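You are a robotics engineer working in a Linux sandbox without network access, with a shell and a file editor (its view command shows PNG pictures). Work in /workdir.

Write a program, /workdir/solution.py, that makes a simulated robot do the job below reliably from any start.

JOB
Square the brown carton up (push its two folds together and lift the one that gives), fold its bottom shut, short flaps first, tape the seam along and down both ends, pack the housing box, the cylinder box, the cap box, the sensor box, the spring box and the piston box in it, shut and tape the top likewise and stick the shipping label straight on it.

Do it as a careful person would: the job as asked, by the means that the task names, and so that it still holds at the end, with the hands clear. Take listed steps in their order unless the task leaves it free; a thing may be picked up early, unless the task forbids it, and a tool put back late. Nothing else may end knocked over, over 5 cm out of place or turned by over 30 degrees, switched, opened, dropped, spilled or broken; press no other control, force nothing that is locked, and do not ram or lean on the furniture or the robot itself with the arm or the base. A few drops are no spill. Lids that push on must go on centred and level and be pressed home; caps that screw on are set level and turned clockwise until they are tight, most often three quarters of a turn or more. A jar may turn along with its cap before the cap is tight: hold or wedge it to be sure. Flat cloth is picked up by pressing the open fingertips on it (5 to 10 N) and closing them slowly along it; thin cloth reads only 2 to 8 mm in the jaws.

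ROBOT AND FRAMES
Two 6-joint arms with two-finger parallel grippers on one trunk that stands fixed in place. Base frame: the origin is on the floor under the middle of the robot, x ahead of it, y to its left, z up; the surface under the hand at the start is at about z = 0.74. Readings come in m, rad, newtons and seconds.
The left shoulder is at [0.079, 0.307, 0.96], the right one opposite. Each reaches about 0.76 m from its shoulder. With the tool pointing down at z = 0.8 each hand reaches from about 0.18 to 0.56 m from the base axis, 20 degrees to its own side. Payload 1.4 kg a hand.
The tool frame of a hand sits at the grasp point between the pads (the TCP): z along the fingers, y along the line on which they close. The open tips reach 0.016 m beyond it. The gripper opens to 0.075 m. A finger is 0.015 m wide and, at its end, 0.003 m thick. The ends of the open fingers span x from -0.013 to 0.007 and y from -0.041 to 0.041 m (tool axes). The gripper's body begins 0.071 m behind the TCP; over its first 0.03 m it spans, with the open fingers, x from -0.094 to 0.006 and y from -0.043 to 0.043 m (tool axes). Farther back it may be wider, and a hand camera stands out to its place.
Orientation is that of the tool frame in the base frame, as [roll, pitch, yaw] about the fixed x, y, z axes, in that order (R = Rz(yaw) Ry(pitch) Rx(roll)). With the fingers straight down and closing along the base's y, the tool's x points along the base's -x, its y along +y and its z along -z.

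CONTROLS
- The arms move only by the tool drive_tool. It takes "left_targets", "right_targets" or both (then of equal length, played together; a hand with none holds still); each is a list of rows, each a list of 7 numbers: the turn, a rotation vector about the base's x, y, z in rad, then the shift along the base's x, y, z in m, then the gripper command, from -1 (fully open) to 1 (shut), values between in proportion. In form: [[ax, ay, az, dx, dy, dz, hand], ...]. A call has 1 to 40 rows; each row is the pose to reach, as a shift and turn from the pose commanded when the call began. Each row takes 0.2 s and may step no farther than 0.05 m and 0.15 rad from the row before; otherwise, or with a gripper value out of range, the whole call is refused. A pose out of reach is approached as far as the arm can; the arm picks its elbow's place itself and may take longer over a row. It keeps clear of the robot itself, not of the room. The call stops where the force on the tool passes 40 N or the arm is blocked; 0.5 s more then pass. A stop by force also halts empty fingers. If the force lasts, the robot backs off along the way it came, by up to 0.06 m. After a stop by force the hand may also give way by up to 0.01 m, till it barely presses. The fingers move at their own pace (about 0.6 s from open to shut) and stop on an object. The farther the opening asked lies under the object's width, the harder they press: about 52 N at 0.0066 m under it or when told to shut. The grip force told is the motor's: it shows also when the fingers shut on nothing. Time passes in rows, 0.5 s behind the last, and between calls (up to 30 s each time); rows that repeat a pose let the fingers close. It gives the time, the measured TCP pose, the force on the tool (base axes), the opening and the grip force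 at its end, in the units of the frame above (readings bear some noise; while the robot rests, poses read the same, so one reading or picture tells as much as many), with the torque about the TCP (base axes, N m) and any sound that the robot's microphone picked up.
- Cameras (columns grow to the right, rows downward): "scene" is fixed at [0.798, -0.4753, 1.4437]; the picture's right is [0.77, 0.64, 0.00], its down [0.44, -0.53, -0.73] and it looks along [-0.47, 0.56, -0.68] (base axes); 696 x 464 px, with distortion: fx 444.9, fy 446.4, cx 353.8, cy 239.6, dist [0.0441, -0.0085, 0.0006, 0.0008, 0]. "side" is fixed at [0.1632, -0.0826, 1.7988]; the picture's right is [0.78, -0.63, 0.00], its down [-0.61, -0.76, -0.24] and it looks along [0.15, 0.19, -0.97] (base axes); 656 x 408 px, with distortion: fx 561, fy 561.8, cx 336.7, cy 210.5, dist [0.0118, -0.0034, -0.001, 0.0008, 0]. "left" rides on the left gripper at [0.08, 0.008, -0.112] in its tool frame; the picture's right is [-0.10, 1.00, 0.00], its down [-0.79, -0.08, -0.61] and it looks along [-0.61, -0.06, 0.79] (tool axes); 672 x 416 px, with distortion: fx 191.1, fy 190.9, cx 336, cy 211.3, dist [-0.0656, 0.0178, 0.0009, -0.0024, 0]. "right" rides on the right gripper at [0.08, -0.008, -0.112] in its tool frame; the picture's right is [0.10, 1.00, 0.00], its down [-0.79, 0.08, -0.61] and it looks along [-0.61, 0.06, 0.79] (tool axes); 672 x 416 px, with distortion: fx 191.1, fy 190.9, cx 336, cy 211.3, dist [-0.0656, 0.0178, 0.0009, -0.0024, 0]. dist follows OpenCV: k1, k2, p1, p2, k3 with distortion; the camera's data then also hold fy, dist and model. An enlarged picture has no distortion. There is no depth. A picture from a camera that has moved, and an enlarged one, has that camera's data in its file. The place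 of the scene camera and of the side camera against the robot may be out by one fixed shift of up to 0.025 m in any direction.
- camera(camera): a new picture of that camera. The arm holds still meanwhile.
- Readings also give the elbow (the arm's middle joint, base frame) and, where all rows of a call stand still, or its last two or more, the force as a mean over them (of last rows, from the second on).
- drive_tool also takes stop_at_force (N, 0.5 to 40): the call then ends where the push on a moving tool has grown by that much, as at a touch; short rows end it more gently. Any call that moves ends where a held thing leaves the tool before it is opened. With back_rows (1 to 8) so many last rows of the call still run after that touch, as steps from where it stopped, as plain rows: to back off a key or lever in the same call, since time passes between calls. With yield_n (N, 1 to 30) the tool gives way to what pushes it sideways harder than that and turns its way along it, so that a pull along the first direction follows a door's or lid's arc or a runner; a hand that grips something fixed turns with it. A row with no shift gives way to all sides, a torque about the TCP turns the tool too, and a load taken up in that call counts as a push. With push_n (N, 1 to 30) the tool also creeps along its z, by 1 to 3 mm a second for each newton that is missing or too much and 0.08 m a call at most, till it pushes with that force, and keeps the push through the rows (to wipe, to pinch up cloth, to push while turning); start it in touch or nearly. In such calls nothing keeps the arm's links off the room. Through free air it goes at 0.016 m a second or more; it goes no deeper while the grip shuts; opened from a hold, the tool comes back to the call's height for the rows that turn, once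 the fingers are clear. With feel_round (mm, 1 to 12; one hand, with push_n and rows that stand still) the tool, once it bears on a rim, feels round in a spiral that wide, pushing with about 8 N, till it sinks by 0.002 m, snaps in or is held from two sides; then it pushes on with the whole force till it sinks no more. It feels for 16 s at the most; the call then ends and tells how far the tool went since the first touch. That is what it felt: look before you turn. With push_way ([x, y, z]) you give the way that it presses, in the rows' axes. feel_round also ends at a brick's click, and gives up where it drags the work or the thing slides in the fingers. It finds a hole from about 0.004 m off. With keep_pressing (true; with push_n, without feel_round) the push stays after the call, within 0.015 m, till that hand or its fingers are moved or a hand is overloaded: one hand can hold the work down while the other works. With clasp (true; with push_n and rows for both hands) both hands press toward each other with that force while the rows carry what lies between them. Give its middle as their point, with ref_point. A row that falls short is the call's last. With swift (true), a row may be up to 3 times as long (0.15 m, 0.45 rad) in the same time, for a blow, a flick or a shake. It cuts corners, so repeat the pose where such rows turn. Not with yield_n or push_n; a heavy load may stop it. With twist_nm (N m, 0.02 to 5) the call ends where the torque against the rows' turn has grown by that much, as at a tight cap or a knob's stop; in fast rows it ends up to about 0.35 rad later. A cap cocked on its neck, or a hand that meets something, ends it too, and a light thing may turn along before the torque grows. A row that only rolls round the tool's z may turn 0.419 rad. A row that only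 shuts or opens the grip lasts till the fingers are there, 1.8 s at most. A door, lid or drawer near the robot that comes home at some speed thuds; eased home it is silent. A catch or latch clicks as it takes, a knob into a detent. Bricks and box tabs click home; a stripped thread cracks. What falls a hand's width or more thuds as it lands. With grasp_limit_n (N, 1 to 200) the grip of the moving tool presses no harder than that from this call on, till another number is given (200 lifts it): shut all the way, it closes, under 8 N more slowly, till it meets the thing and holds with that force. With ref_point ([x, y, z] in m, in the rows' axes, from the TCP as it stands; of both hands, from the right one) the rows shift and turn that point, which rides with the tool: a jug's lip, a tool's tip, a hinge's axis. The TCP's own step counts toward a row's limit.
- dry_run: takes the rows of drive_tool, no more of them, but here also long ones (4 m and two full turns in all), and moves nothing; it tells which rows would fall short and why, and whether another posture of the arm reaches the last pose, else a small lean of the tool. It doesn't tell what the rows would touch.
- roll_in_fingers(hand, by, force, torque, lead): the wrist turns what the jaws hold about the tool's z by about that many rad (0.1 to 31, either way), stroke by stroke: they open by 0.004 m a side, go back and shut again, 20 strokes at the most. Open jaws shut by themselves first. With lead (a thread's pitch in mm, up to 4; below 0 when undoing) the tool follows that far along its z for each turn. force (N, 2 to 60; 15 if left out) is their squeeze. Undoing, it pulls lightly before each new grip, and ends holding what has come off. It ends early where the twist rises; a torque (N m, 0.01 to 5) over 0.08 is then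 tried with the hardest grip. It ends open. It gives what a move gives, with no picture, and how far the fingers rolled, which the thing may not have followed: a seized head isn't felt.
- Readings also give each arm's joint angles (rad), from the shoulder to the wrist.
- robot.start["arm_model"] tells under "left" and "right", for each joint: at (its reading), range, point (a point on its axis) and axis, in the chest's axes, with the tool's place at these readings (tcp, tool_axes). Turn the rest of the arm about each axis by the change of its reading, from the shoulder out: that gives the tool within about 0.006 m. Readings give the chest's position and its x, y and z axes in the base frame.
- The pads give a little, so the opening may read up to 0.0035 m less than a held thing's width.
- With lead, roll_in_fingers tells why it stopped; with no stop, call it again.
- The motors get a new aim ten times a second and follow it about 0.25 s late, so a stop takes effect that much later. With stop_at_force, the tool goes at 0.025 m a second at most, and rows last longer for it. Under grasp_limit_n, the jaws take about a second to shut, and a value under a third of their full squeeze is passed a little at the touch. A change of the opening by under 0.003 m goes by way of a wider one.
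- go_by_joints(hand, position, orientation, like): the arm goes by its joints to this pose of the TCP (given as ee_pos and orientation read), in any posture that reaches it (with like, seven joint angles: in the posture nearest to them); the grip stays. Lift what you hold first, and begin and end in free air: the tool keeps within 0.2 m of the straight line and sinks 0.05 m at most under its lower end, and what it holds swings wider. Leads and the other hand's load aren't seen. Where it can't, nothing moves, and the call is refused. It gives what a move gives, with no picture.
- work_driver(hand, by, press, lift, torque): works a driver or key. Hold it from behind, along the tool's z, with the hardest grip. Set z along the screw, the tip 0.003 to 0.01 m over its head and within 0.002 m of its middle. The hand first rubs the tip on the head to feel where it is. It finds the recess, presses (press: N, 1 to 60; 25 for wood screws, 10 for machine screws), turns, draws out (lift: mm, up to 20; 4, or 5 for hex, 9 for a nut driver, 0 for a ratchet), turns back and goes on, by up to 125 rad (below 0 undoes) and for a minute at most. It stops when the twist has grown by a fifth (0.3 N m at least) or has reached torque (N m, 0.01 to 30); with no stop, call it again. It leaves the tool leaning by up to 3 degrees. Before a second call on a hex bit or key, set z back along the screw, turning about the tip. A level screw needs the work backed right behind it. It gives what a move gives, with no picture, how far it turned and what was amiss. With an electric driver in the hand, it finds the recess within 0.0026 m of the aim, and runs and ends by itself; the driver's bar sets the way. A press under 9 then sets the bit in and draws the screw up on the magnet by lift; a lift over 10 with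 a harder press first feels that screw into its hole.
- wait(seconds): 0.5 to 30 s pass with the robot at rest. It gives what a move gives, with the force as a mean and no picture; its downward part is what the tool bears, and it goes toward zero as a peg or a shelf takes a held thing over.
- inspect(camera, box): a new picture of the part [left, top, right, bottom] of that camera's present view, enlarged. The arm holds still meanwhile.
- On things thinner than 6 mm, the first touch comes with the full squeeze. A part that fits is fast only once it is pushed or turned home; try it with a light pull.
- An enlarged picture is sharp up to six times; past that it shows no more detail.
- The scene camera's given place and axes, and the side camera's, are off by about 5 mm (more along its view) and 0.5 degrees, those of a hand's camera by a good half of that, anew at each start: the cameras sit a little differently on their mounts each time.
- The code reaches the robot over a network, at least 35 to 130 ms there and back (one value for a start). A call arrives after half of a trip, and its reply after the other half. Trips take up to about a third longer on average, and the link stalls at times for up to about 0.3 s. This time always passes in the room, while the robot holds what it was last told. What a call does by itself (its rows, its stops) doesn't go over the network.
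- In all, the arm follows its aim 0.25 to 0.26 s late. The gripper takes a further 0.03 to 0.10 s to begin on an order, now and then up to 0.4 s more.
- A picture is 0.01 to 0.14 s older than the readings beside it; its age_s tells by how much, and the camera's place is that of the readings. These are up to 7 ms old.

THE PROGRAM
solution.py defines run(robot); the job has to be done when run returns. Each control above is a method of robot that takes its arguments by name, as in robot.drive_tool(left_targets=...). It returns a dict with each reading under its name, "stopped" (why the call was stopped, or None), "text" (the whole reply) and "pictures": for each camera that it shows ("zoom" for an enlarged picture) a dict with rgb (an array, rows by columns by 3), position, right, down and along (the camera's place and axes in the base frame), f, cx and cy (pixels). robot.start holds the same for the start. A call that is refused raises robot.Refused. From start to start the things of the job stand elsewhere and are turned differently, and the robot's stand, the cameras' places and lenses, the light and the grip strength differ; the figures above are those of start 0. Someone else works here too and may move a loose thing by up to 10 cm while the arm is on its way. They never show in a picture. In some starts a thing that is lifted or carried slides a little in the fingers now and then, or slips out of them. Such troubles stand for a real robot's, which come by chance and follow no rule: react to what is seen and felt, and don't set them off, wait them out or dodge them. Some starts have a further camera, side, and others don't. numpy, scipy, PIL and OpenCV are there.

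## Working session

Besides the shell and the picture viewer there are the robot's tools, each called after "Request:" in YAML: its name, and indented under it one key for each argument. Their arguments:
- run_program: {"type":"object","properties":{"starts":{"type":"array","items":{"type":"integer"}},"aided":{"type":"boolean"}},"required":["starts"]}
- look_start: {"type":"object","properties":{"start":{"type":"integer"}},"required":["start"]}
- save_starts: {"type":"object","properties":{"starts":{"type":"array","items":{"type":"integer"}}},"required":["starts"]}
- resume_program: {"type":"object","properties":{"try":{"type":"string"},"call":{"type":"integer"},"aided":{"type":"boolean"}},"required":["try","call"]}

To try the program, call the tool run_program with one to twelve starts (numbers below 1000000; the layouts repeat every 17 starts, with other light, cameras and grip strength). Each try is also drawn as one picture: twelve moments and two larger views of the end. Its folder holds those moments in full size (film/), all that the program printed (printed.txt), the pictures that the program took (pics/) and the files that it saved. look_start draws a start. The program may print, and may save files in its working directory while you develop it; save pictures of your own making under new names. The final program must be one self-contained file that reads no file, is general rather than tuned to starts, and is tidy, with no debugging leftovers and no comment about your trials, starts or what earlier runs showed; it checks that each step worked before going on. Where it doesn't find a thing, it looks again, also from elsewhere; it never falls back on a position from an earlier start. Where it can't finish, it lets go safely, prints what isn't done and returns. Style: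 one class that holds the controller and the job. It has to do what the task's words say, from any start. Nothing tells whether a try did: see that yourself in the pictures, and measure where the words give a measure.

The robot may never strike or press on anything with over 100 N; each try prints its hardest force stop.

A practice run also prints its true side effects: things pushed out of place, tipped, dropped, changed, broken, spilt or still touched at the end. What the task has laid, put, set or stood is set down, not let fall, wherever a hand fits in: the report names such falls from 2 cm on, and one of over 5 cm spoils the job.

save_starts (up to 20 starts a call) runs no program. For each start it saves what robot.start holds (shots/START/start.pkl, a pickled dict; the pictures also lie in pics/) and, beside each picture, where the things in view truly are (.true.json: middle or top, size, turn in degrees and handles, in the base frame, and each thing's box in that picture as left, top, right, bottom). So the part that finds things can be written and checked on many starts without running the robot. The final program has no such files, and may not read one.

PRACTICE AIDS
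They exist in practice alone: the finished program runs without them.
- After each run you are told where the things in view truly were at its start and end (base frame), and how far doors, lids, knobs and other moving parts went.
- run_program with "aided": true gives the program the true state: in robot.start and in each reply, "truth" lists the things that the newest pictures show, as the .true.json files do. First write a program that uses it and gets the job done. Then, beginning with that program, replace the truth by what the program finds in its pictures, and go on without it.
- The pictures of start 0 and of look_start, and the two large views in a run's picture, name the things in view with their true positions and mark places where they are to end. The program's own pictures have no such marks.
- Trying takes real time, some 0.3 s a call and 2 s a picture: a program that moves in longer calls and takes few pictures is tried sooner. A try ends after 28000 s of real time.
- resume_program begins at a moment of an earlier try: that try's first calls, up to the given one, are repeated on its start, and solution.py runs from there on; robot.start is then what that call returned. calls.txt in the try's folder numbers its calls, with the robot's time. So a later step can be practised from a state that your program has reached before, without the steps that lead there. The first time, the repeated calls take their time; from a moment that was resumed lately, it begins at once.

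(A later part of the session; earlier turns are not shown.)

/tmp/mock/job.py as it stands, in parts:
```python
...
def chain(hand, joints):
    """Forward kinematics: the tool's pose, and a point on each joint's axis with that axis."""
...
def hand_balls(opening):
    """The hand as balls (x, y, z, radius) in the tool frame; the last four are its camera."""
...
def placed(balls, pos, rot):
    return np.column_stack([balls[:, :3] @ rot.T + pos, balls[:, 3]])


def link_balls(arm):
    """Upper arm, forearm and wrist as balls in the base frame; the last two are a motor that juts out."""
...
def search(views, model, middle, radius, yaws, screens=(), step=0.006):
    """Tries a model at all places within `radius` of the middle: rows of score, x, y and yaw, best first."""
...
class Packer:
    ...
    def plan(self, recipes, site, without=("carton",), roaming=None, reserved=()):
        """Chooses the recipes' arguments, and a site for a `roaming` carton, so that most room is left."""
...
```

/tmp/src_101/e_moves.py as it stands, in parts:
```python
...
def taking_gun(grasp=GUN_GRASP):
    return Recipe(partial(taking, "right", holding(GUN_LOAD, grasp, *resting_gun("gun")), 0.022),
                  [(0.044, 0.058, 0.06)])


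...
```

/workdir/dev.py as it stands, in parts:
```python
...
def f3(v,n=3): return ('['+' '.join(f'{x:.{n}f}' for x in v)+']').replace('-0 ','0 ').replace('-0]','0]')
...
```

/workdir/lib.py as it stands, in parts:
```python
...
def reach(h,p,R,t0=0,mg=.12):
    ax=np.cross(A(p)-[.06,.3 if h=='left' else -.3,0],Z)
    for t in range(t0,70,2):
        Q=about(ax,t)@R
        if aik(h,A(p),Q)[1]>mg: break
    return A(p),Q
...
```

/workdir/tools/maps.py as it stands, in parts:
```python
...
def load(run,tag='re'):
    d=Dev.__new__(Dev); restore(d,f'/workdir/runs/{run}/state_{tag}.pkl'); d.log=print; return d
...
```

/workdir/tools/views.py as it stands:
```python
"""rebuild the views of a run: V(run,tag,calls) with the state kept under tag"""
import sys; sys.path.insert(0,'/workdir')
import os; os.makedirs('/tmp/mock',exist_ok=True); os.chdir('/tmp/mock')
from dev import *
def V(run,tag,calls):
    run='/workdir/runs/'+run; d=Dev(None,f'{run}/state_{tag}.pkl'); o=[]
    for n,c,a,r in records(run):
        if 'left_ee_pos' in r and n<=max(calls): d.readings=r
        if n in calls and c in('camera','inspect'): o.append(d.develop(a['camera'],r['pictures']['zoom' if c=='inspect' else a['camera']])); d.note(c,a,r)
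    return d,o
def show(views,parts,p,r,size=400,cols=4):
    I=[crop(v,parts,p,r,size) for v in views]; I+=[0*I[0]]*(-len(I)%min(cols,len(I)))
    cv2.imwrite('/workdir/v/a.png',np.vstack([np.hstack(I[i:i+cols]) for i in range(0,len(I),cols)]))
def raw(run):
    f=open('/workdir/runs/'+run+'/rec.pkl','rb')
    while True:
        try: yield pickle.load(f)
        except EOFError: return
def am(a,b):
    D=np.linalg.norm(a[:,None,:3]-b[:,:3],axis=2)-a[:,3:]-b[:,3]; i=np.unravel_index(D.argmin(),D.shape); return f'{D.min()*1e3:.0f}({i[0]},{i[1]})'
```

```bash
cd /tmp/w; cat > /tmp/b6.py <<'E'
import sys; sys.path.insert(0,'/workdir/tools')
from views import *
from maps import load
def near(A,B):
    D=cdist(A[:,:3],B[:,:3])-A[:,3:]-B[:,3]; i,j=np.unravel_index(D.argmin(),D.shape); return f'{D.min()*1e3:.0f}({i},{j})'
def st(A,S):
    g=[gap(a[None],S) for a in A]; return f'{min(g)*1e3:.0f}({np.argmin(g)}){f3(A[np.argmin(g),:3],2)}'
for run in sys.argv[1:]:
    last=-9
    for n,c,a,r in raw(run):
        m=c=='drive_tool' and re.search(r'(left|right) hand out of reach.*?would meet (.*?);',r['text'])
        if m:
            if n-last>6:
                h=m[1]; B={}
                for k in HANDS:
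                    q=np.delete(r[k+'_joint angles'],2); arm=chain(k,q); B[k]=(placed(hand_balls(round(r[k+'_opening'],3)),arm.tcp,arm.rot),link_balls(arm))
                A=np.vstack(B[h])
                print(run[1:3],run[9:],n,h[0],m[2][4:],f3(np.delete(r[h+'_joint angles'],2),1),('oth '+near(A,np.vstack(B[OTHER[h]]))) if 'other' in m[2] else 'stand '+st(np.vstack([B[h][0],B[h][1][-5:]]),STAND)+' own '+near(B[h][0],B[h][1][:8])+near(B[h][1][-5:],B[h][1][:6]),'F',round(np.linalg.norm(r[h+'_force'])))
            last=n
E
python3 /tmp/b6.py $(cd /workdir/runs; grep -l "would meet" 08[5-9]*/log.txt 09*/log.txt 10*/log.txt | cut -d/ -f1)
```

```text
85 68 382 l robot's body [1.0 0.8 2.4 -1.5 2.1 -1.2] stand 31(43)[0.20 0.08 0.90] own 199(38,5)140(0,4) F 5
85 68 392 r robot's body [0.1 -0.0 2.7 0.6 2.1 -1.5] stand 20(12)[0.18 -0.30 0.85] own 81(37,0)81(2,0) F 1
85 68 426 r robot's body [0.2 -0.0 2.7 0.6 2.1 -1.5] stand 19(12)[0.18 -0.29 0.85] own 81(37,0)81(2,0) F 1
90 85 395 l other arm [1.2 1.2 0.4 1.1 1.1 -1.8] oth 3(9,1) F 10
90 85 410 l other arm [1.5 0.8 0.8 1.4 1.5 -2.0] oth -2(64,47) F 2
92 106 176 l other arm [0.7 0.3 1.8 0.6 1.5 -0.1] oth 8(64,4) F 7
92 106 217 l other arm [0.7 0.3 1.8 0.7 1.5 -0.1] oth 14(64,6) F 13
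92 85 462 r robot's body [0.1 0.1 2.6 0.7 2.0 -1.5] stand 22(12)[0.18 -0.31 0.86] own 89(15,0)95(2,0) F 1
92 98 77 r robot's body [-0.3 0.2 2.7 -0.1 1.0 0.3] stand 23(42)[0.18 -0.28 0.87] own 85(42,0)96(0,2) F 3
97 127 151 r robot's body [-0.6 -0.4 2.4 1.1 1.0 0.2] stand 66(23)[0.19 -0.34 0.95] own 19(42,2)117(2,2) F 5
97 127 180 r robot's body [-0.6 -0.4 2.4 1.1 1.0 0.2] stand 66(21)[0.19 -0.32 0.94] own 17(42,2)114(2,2) F 6
01 136 413 r robot's body [0.2 -0.1 2.7 0.6 2.0 -1.5] stand 20(12)[0.18 -0.30 0.86] own 79(37,0)79(2,0) F 3
01 136 446 r robot's body [0.1 -0.0 2.7 0.6 2.0 -1.5] stand 20(12)[0.18 -0.30 0.86] own 80(37,0)80(2,0) F 1
01 136 477 r robot's body [0.2 -0.0 2.7 0.6 2.0 -1.5] stand 20(12)[0.18 -0.30 0.86] own 79(37,0)79(2,0) F 1
01 136 510 r robot's body [0.1 -0.1 2.7 0.6 2.0 -1.5] stand 20(12)[0.18 -0.30 0.86] own 79(37,0)79(2,0) F 2
01 136 542 r robot's body [0.2 -0.1 2.7 0.6 2.0 -1.5] stand 20(12)[0.18 -0.30 0.86] own 78(37,0)79(2,0) F 0
01 157 214 r other arm [1.3 -0.0 1.9 0.3 2.3 -0.1] oth 62(8,51) F 8
```

```bash
cd /tmp/w; sed -n 350,376p /workdir/src/e_moves.py; grep -n "gun_place" /workdir/src/g_survey.py; cat > /tmp/b5.py <<'E'
import sys; sys.path.insert(0,'/workdir/tools')
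from pl import *
for run in sorted(glob.glob('/workdir/runs/10[01]_*')+glob.glob('/workdir/runs/097_*'),key=lambda r:int(r.split('start')[1])%17):
    run=os.path.basename(run)
    try: d=load(run,'survey')
    except Exception: continue
    p=d.places['gun']; L=open(f'/workdir/runs/{run}/log.txt').read()
    ends=[re.findall(r'gun(\[.*?\])',L[:m.start()])[-2:] for m in re.finditer('=== seal',L)]
    print(int(run[9:])%17,run[9:],f3(p*[1e3,1e3,1],0),f"m{d.plan([taking_gun()],p,['carton','gun','board']).margin*1e3:.0f}",*[' '.join(e) for e in ends])
E
python3 /tmp/b5.py | grep -v plan
```

```text
def fetching_gun(stance, grasp):
    """Takes up a gun that has fallen; it lines up with the leaning fingers as it rises."""
    def steps(lean):
        pos, rot = resting_gun(stance)
        held = holding(GUN_LOAD, grasp, pos + rot @ grasp[0], turn(X, lean) @ rot, grasp[0])
        above, beside, shut, *lift = taking("right", held, np.abs(rot[1]) @ (0, 0.022, 0.031), 0.06)
        return [above, beside, shut._replace(grips=None), *lift]

    return Recipe(steps, [(-28, 0, 28)])


def tipping_gun(stance, grasp):
    """Sets the gun down past its balance, so that it comes to rest in the next stance, unless it is in its own."""
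    def steps(tipped, *place):
        held = holding(GUN_LOAD, grasp, *resting_gun(stance, tipped))
        free = held._replace(opening=0.065, load=NO_LOAD)
        clear = shifted(free, -0.05 * free.rot[:, 2])
        return at_site(place, [Step(right=shifted(held, 0.07 * Z)), Step(right=held, pace=0.006, hold=1),
                               Step(right=free, hold=4), Step(right=clear, pace=0.005),
                               Step(right=shifted(clear, 0.09 * Z))])

    tipped = {"gun": 0, "gun on hub": 76}.get(stance, 52)
    return Recipe(steps, [(tipped - 6, tipped, tipped + 6), (-0.04, 0, 0.04), (-0.03, 0, 0.1), (-30, 0, 30)])


TAPING_SITE = vec(0.45, -0.05, -37)
LEG = 0.055
32:        self.gun_place = self.places["gun"]
0 136 [244 -429 -89] m-5 [240 -436 770 -89 2] [243 -438 769 -83 0]
0 119 [247 -431 -89] m-4 [239 -439 771 -89 3] [242 -442 769 -83 0] [239 -437 769 -90 1] [242 -438 769 -83 0]
1 137 [391 -496 -82] m10 [385 -493 769 -82 1] [386 -493 769 -79 0] [383 -492 769 -82 1] [384 -493 769 -78 0]
2 121 [-74 -529 82] m-90
3 122 [393 -420 -96] m22 [388 -418 770 -97 1] [391 -419 769 -90 0] [388 -418 769 -97 1] [391 -418 769 -91 0]
4 140 [368 -481 -89] m9 [366 -482 769 -89 0] [368 -483 769 -83 0] [366 -482 770 -89 1] [370 -485 769 -82 0]
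4 157 [369 -482 -89] m9 [366 -483 770 -89 1] [368 -484 769 -83 0] [366 -483 770 -88 2] [369 -485 769 -82 0]
4 123 [365 -485 -89] m9
5 124 [435 -463 -80] m14 [432 -462 769 -80 1] [433 -462 769 -76 0] [431 -462 769 -80 1] [433 -463 769 -75 0]
6 125 [383 -520 -109] m16 [377 -520 834 -110 1] [380 -517 769 -109 1] [383 -517 832 -109 0] [382 -517 769 -109 0]
7 143 [462 -545 -105] m8 [475 -542 770 -105 1] [478 -544 769 -98 0] [475 -542 770 -105 1] [477 -544 769 -99 0]
8 127 [404 -535 -97] m13 [392 -534 769 -98 1] [395 -536 769 -91 0] [392 -533 769 -97 0] [394 -534 769 -93 0]
9 145 [342 -425 -81] m27 [337 -422 769 -81 1] [340 -422 769 -74 0] [338 -423 769 -81 1] [340 -424 769 -75 0]
9 128 [340 -425 -81] m27 [338 -421 836 -81 0] [337 -423 769 -81 0] [340 -421 836 -81 0] [339 -423 769 -81 1]
10 129 [307 -344 -74] m22 [303 -344 769 -74 0] [305 -344 769 -69 0] [303 -344 770 -75 1] [307 -345 769 -68 0]
11 130 [396 -503 -90] m13 [396 -502 769 -90 0] [398 -503 769 -86 0] [396 -502 769 -90 0] [399 -503 769 -83 0]
12 148 [409 -363 -92] m16 [409 -367 770 -93 1] [412 -368 769 -86 0] [410 -367 769 -93 0] [413 -368 769 -86 0]
12 131 [411 -361 -92] m17 [409 -366 769 -93 1] [412 -367 769 -87 0] [410 -367 770 -93 1] [413 -368 769 -86 0]
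13 149 [396 -360 -93] m27 [398 -362 770 -94 1] [400 -363 769 -88 0] [399 -362 769 -94 1] [401 -362 769 -89 0]
13 132 [396 -360 -93] m27 [400 -361 834 -93 1] [398 -361 769 -94 0]
14 150 [442 -416 -97] m27 [427 -412 770 -97 1] [430 -414 769 -90 0] [425 -413 769 -97 0] [426 -414 769 -94 0]
14 133 [441 -414 -97] m27 [425 -412 769 -97 1] [427 -413 769 -92 0]
15 134 [420 -515 -87] m13 [405 -514 769 -87 1] [406 -515 769 -83 0] [406 -514 769 -86 1] [408 -515 769 -80 0]
16 135 [267 -398 -100] m23 [278 -397 769 -100 0] [279 -398 769 -96 0] [279 -398 770 -100 1] [282 -400 769 -93 0]
```

```bash
cd /workdir; wc -l src/*.py; ls runs 2>/dev/null | tail; ls
```

```text
   101 src/a_geom.py
   105 src/b_arm.py
   466 src/c_vision.py
   124 src/d_aims.py
   540 src/e_moves.py
   372 src/f_core.py
   124 src/g_survey.py
   406 src/h_carton.py
    70 src/i_job.py
  2308 total
100_start148
100_start149
101_start121
101_start124
101_start125
101_start129
101_start136
101_start137
101_start150
101_start157
__pycache__
dev.py
job.py
lib.py
pics
runs
shots
solution.py
src
start0
tools
v
```

```bash
cd /workdir; cat src/i_job.py; cat src/g_survey.py
```

```text
    # ------------------------------------------------------------ the job

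    def undone(self):
        """The stages that are still to do, by how the carton was last seen: words and action."""
        done, carton = self.done, self.carton or Carton(ZERO)
        turned, long_flaps_bent = carton.lower > 0, max(carton.upper[1::2]) > 12
        return [(words, action) for words, action, finished in (
            ("find the things", self.survey, "survey" in done),
            ("square the carton up", self.square_up, carton.corner > 70 or not carton.lying),
            ("stand it on end", self.stand_up, turned or not carton.lying),
            ("fold the short bottom flaps", self.tuck_bottom, turned or long_flaps_bent or min(carton.upper[::2]) > 80),
            ("shut and tape the bottom", partial(self.seal, "bottom"), "bottom" in done),
            ("lay the carton down", self.lay_down, turned),
            ("turn it upright", self.turn_upright, turned and not carton.lying),
            *((f"pack the {name} box", partial(self.pack, name), name in done) for name in BOXES),
            ("fold the short top flaps", self.tuck_top, turned and (long_flaps_bent or min(carton.upper[::2]) > 50)),
            ("shut and tape the top", partial(self.seal, "top"), "top" in done),
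            ("lay the label on", self.lay_label, "laid" in done),
            ("press the label down", self.press_label, "pressed" in done)) if not finished]

    def let_go(self):
        """Takes the force off both hands and draws them back; they keep only what they carry."""
        eased, back = {}, {}
        for hand, aim in self.aims.items():
            here = Aim(*self.true_pose(hand), aim.opening, load=aim.load)
            if aim.load.name and (self.opening(hand) > 0.012 or aim.load.name == "label"):
                eased[hand], back[hand] = here, shifted(here, np.clip(1.0 - here.pos[2], 0.02, 0.12) * Z)
            else:
                self.lost_at = here.pos if aim.load.name else self.lost_at
                opening = min(self.opening(hand) + 0.008, WIDE) if aim.opening == 0 else aim.opening
                eased[hand] = here._replace(opening=opening, load=NO_LOAD)
                back[hand] = shifted(eased[hand], 0.015 * Z - 0.05 * here.rot[:, 2])
            if min(self.margins([Step(**{hand: back[hand]})], STAND)) < -0.012:
                back[hand] = eased[hand]
        self.move(Step(**eased, pace=0.01, hold=3), Step(**back, pace=0.01))

    def recover(self):
        """After trouble: frees the hands, puts the gun back and looks at the carton anew."""
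        self.let_go()
        if self.aims["right"].load.name == "gun":
            self.put_gun_back()
        self.park(*HANDS)
        if "survey" in self.done:
            self.see()

    def attempt(self, action):
        """Tells whether an action went through without trouble."""
        try:
            action()
        except (RuntimeError, self.robot.Refused) as trouble:
            print("Trouble:", trouble)
            return False
        return True

    def work(self):
        tries, sound = Counter(), True
        while sound and (stages := self.undone()) and tries[stages[0][0]] < TRIES:
            words, action = stages[0]
            self.retries = tries[words]
            tries[words] += 1
            sound = any(self.attempt(each) for each in (action, self.recover, self.recover, self.recover))
        if not sound:
            self.attempt(self.let_go)
        self.attempt(partial(self.park, *HANDS))
        if self.undone():
            print("Not done:", ", ".join(words for words, _ in self.undone()))


def run(robot):
    Packer(robot).work()
    # ------------------------------------------------------------ survey

    def survey(self):
        """Finds the things, and from many views of them the errors of the arms and cameras."""
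        for camera, picture in self.cameras.items():
            self.develop(camera, picture)
        self.carton, self.places = None, {}
        views = self.look_round(OVER_MIDDLE + OVER_SIDE)
        for hand in HANDS:
            self.find_mount(hand, [view for view in views if view["camera"] == hand])
        for middle in patches(mosaic(views, "card", 0.01), 0.24, self.haunt("carton"), 1):
            found = (self.find("carton", [view], np.linalg.norm(FLOOR - middle, axis=2) < 0.3, 0.72)[0]
                     for view in best_views(views, vec(*middle, TABLE), 0.22, 8))
            self.places.update(islice((("carton", place) for place in found if place is not None), 1))
        if not self.places:
            raise RuntimeError("the flat carton was not found")
        self.calibrate(views)
        for swing in (None, -0.7, -1.2, 0.3):
            if swing and len(self.places) < len(SOUGHT):
                self.map_table(views)
                views += self.look_round([(swing, 0.1, 1.6, 1.3, 1.57, 0)])
            for name in SOUGHT:
                if name not in self.places and (place := self.find(name, views, self.haunt(name))[0]) is not None:
                    self.places[name] = place
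        if len(self.places) < len(SOUGHT):
            raise RuntimeError("not found: " + ", ".join(name for name in SOUGHT if name not in self.places))
        self.calibrate(views)
        for view in views:
            if view["camera"] == "side" and view["share"] < 0.5:
                self.cameras.pop("side", None)
        self.map_table(views)
        self.gun_place = self.places["gun"]
        self.done.add("survey")

    def look_round(self, postures):
        """Views from the fixed cameras, and from the idle hands in those of the postures that have room."""
        views, idle = [], [hand for hand in HANDS if not self.busy(hand)]
        self.park(*idle[:-1])
        for hand in reversed(idle):
            for posture in postures:
                aim = self.aim_at(hand, posture)._replace(opening=WIDE)
                own, other = self.body(hand, aim), self.body(OTHER[hand], self.aims[OTHER[hand]])
                if self.clearance(own, other, STAND) > -0.01 and gap(own.hand, planes(self.obstacles())) > 0.015:
                    self.travel(hand, aim)
                    views.append(self.look(hand))
            self.park(hand)
        return views + [self.look(camera) for camera in self.cameras if camera not in HANDS]

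    def find_mount(self, hand, views):
        """Sets the place of a hand's camera by the last 60 pixels of each open finger, dark in all its views."""
        view, errors = views[0], self.errors[hand]
        grey = np.median([each["rgb"].mean(2) for each in views], 0)
        pos, rot = self.true_pose(hand, view["read"])
        tips = pos + np.array([FINGERTIP, FINGERTIP * (1, -1, 1)]) @ rot.T
        seen = []
        for pixel in project(view, tips):
            patch = cv2.resize(cv2.getRectSubPix(grey, (41, 41), pixel.tolist()), None, fx=8, fy=8)
            blobs = cv2.connectedComponents(np.uint8(patch < np.percentile(patch, (2, 60)).mean()))[1]
            topmost = np.argwhere(blobs == blobs.flat[patch.argmin()])[:60 * 8 ** 2]
            seen.append(pixel + (topmost.mean(0)[::-1] + 0.5) / 8 - 20.5)

        def residuals(shift):
            pose = self.camera_pose(view, np.r_[errors[:6], shift, errors[9:]])
            return np.r_[(project(view, tips, pose) - seen).ravel() / 0.3, shift / 0.004]

        errors[6:9] = least_squares(residuals, np.zeros(3), np.full(3, 1e-4))

    def calibrate(self, views):
        """Takes in one view after another, refining the cameras' errors and the things' places together."""
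        doubts = {**{name: ARM_DOUBT if name in HANDS else CAMERA_DOUBT for name in self.errors},
                  **{name: PLACE_DOUBT for name in self.places}, "view": VIEW_DOUBT}
        ends = np.cumsum([len(doubt) for doubt in doubts.values()])
        slots = {name: slice(end - len(doubts[name]), end) for name, end in zip(doubts, ends)}
        state = np.concatenate([*self.errors.values(), *self.places.values(), np.zeros(6)])
        prior = np.diag(np.concatenate(list(doubts.values())) ** 2)
        covariance = prior.copy()
        reaches = (0.015, 0.008, 0.004) if len(self.places) > 1 else (0.05, 0.04, 0.025, 0.012, 0.006)

        def model(x):
            return [part for name in self.places for part in THINGS[name].model(*x[slots[name]])]

        def pose_of(x):
            pos, rot = self.camera_pose(view, x[slots[view["camera"]]])
            return pos + x[-6:-3], from_rotvec(x[-3:]) @ rot

        for view in views:
            state[-6:], covariance[-6:], covariance[:, -6:] = 0, prior[-6:], prior[:, -6:]
            if view["camera"] not in HANDS:
                view["pose"], parts = view["given"], model(state)
                seen = search([view], lambda *by: [part._replace(pos=part.pos + by) for part in parts], ZERO[:2],
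                              0.054, [0])[0]
                state[slots[view["camera"]]] = np.r_[-seen[1:], ZERO]
            x, narrowed, view["share"] = fit([view], model, state, covariance, reaches, pose_of=pose_of)
            if view["share"] > 0.5:
                state, covariance = x, (narrowed + narrowed.T) / 2
        self.places = {name: state[slots[name]] for name in self.places}
        self.carton = flat_carton(*self.places["carton"])
        self.errors = {name: state[slots[name]] for name in self.errors}
        for view in views:
            view["pose"] = self.camera_pose(view, self.errors[view["camera"]])

    def haunt(self, name, anywhere=False):
        """The region of FLOOR in which to seek a thing; boxes are on the board, unless they may be `anywhere`."""
        left, right = (np.linalg.norm(FLOOR - SHOULDER[hand][:2], axis=2) for hand in HANDS)
        region = left < 0.62 if name in BOXES and anywhere else np.minimum(left, right) < 0.7
        if "board" in self.places and not anywhere:
            region &= footprint(board_parts(*self.places["board"])) == (name in BOXES)
        return region & ~footprint(self.obstacles([name, "board"])[1:])

    def map_table(self, views):
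        """Maps how far each spot is from the rim of the table, and from walls and tall things."""
        def square(size):
            return np.ones((size, size), np.uint8)

        bare = cv2.medianBlur((mosaic(views, "table", 0) > 0.5).astype(np.uint8), 5)
        top = cv2.morphologyEx(bare | footprint(self.obstacles()[1:], 0.01), cv2.MORPH_CLOSE, square(13))
        top = cv2.morphologyEx(top, cv2.MORPH_OPEN, square(5))
        ray = FLOOR / (np.linalg.norm(FLOOR, axis=2, keepdims=True) + 1e-9)
        nearer = sum(on_floor(top, FLOOR * share) for share in np.linspace(0, 1, 40)) > 0
        farther = sum(on_floor(top, FLOOR + ray * step) for step in np.linspace(0, 0.8, 40)) > 0
        round_robot = (FLOOR[..., 0] < 0.3) & (np.abs(FLOOR[..., 1]) < np.where(top.any(0), 0.47, 0.43))
        room = top | farther & ~nearer | round_robot
        room = cv2.dilate(cv2.morphologyEx(room, cv2.MORPH_CLOSE, square(5)), square(3))
        self.table, self.room = depth_within(top), depth_within(room)
```

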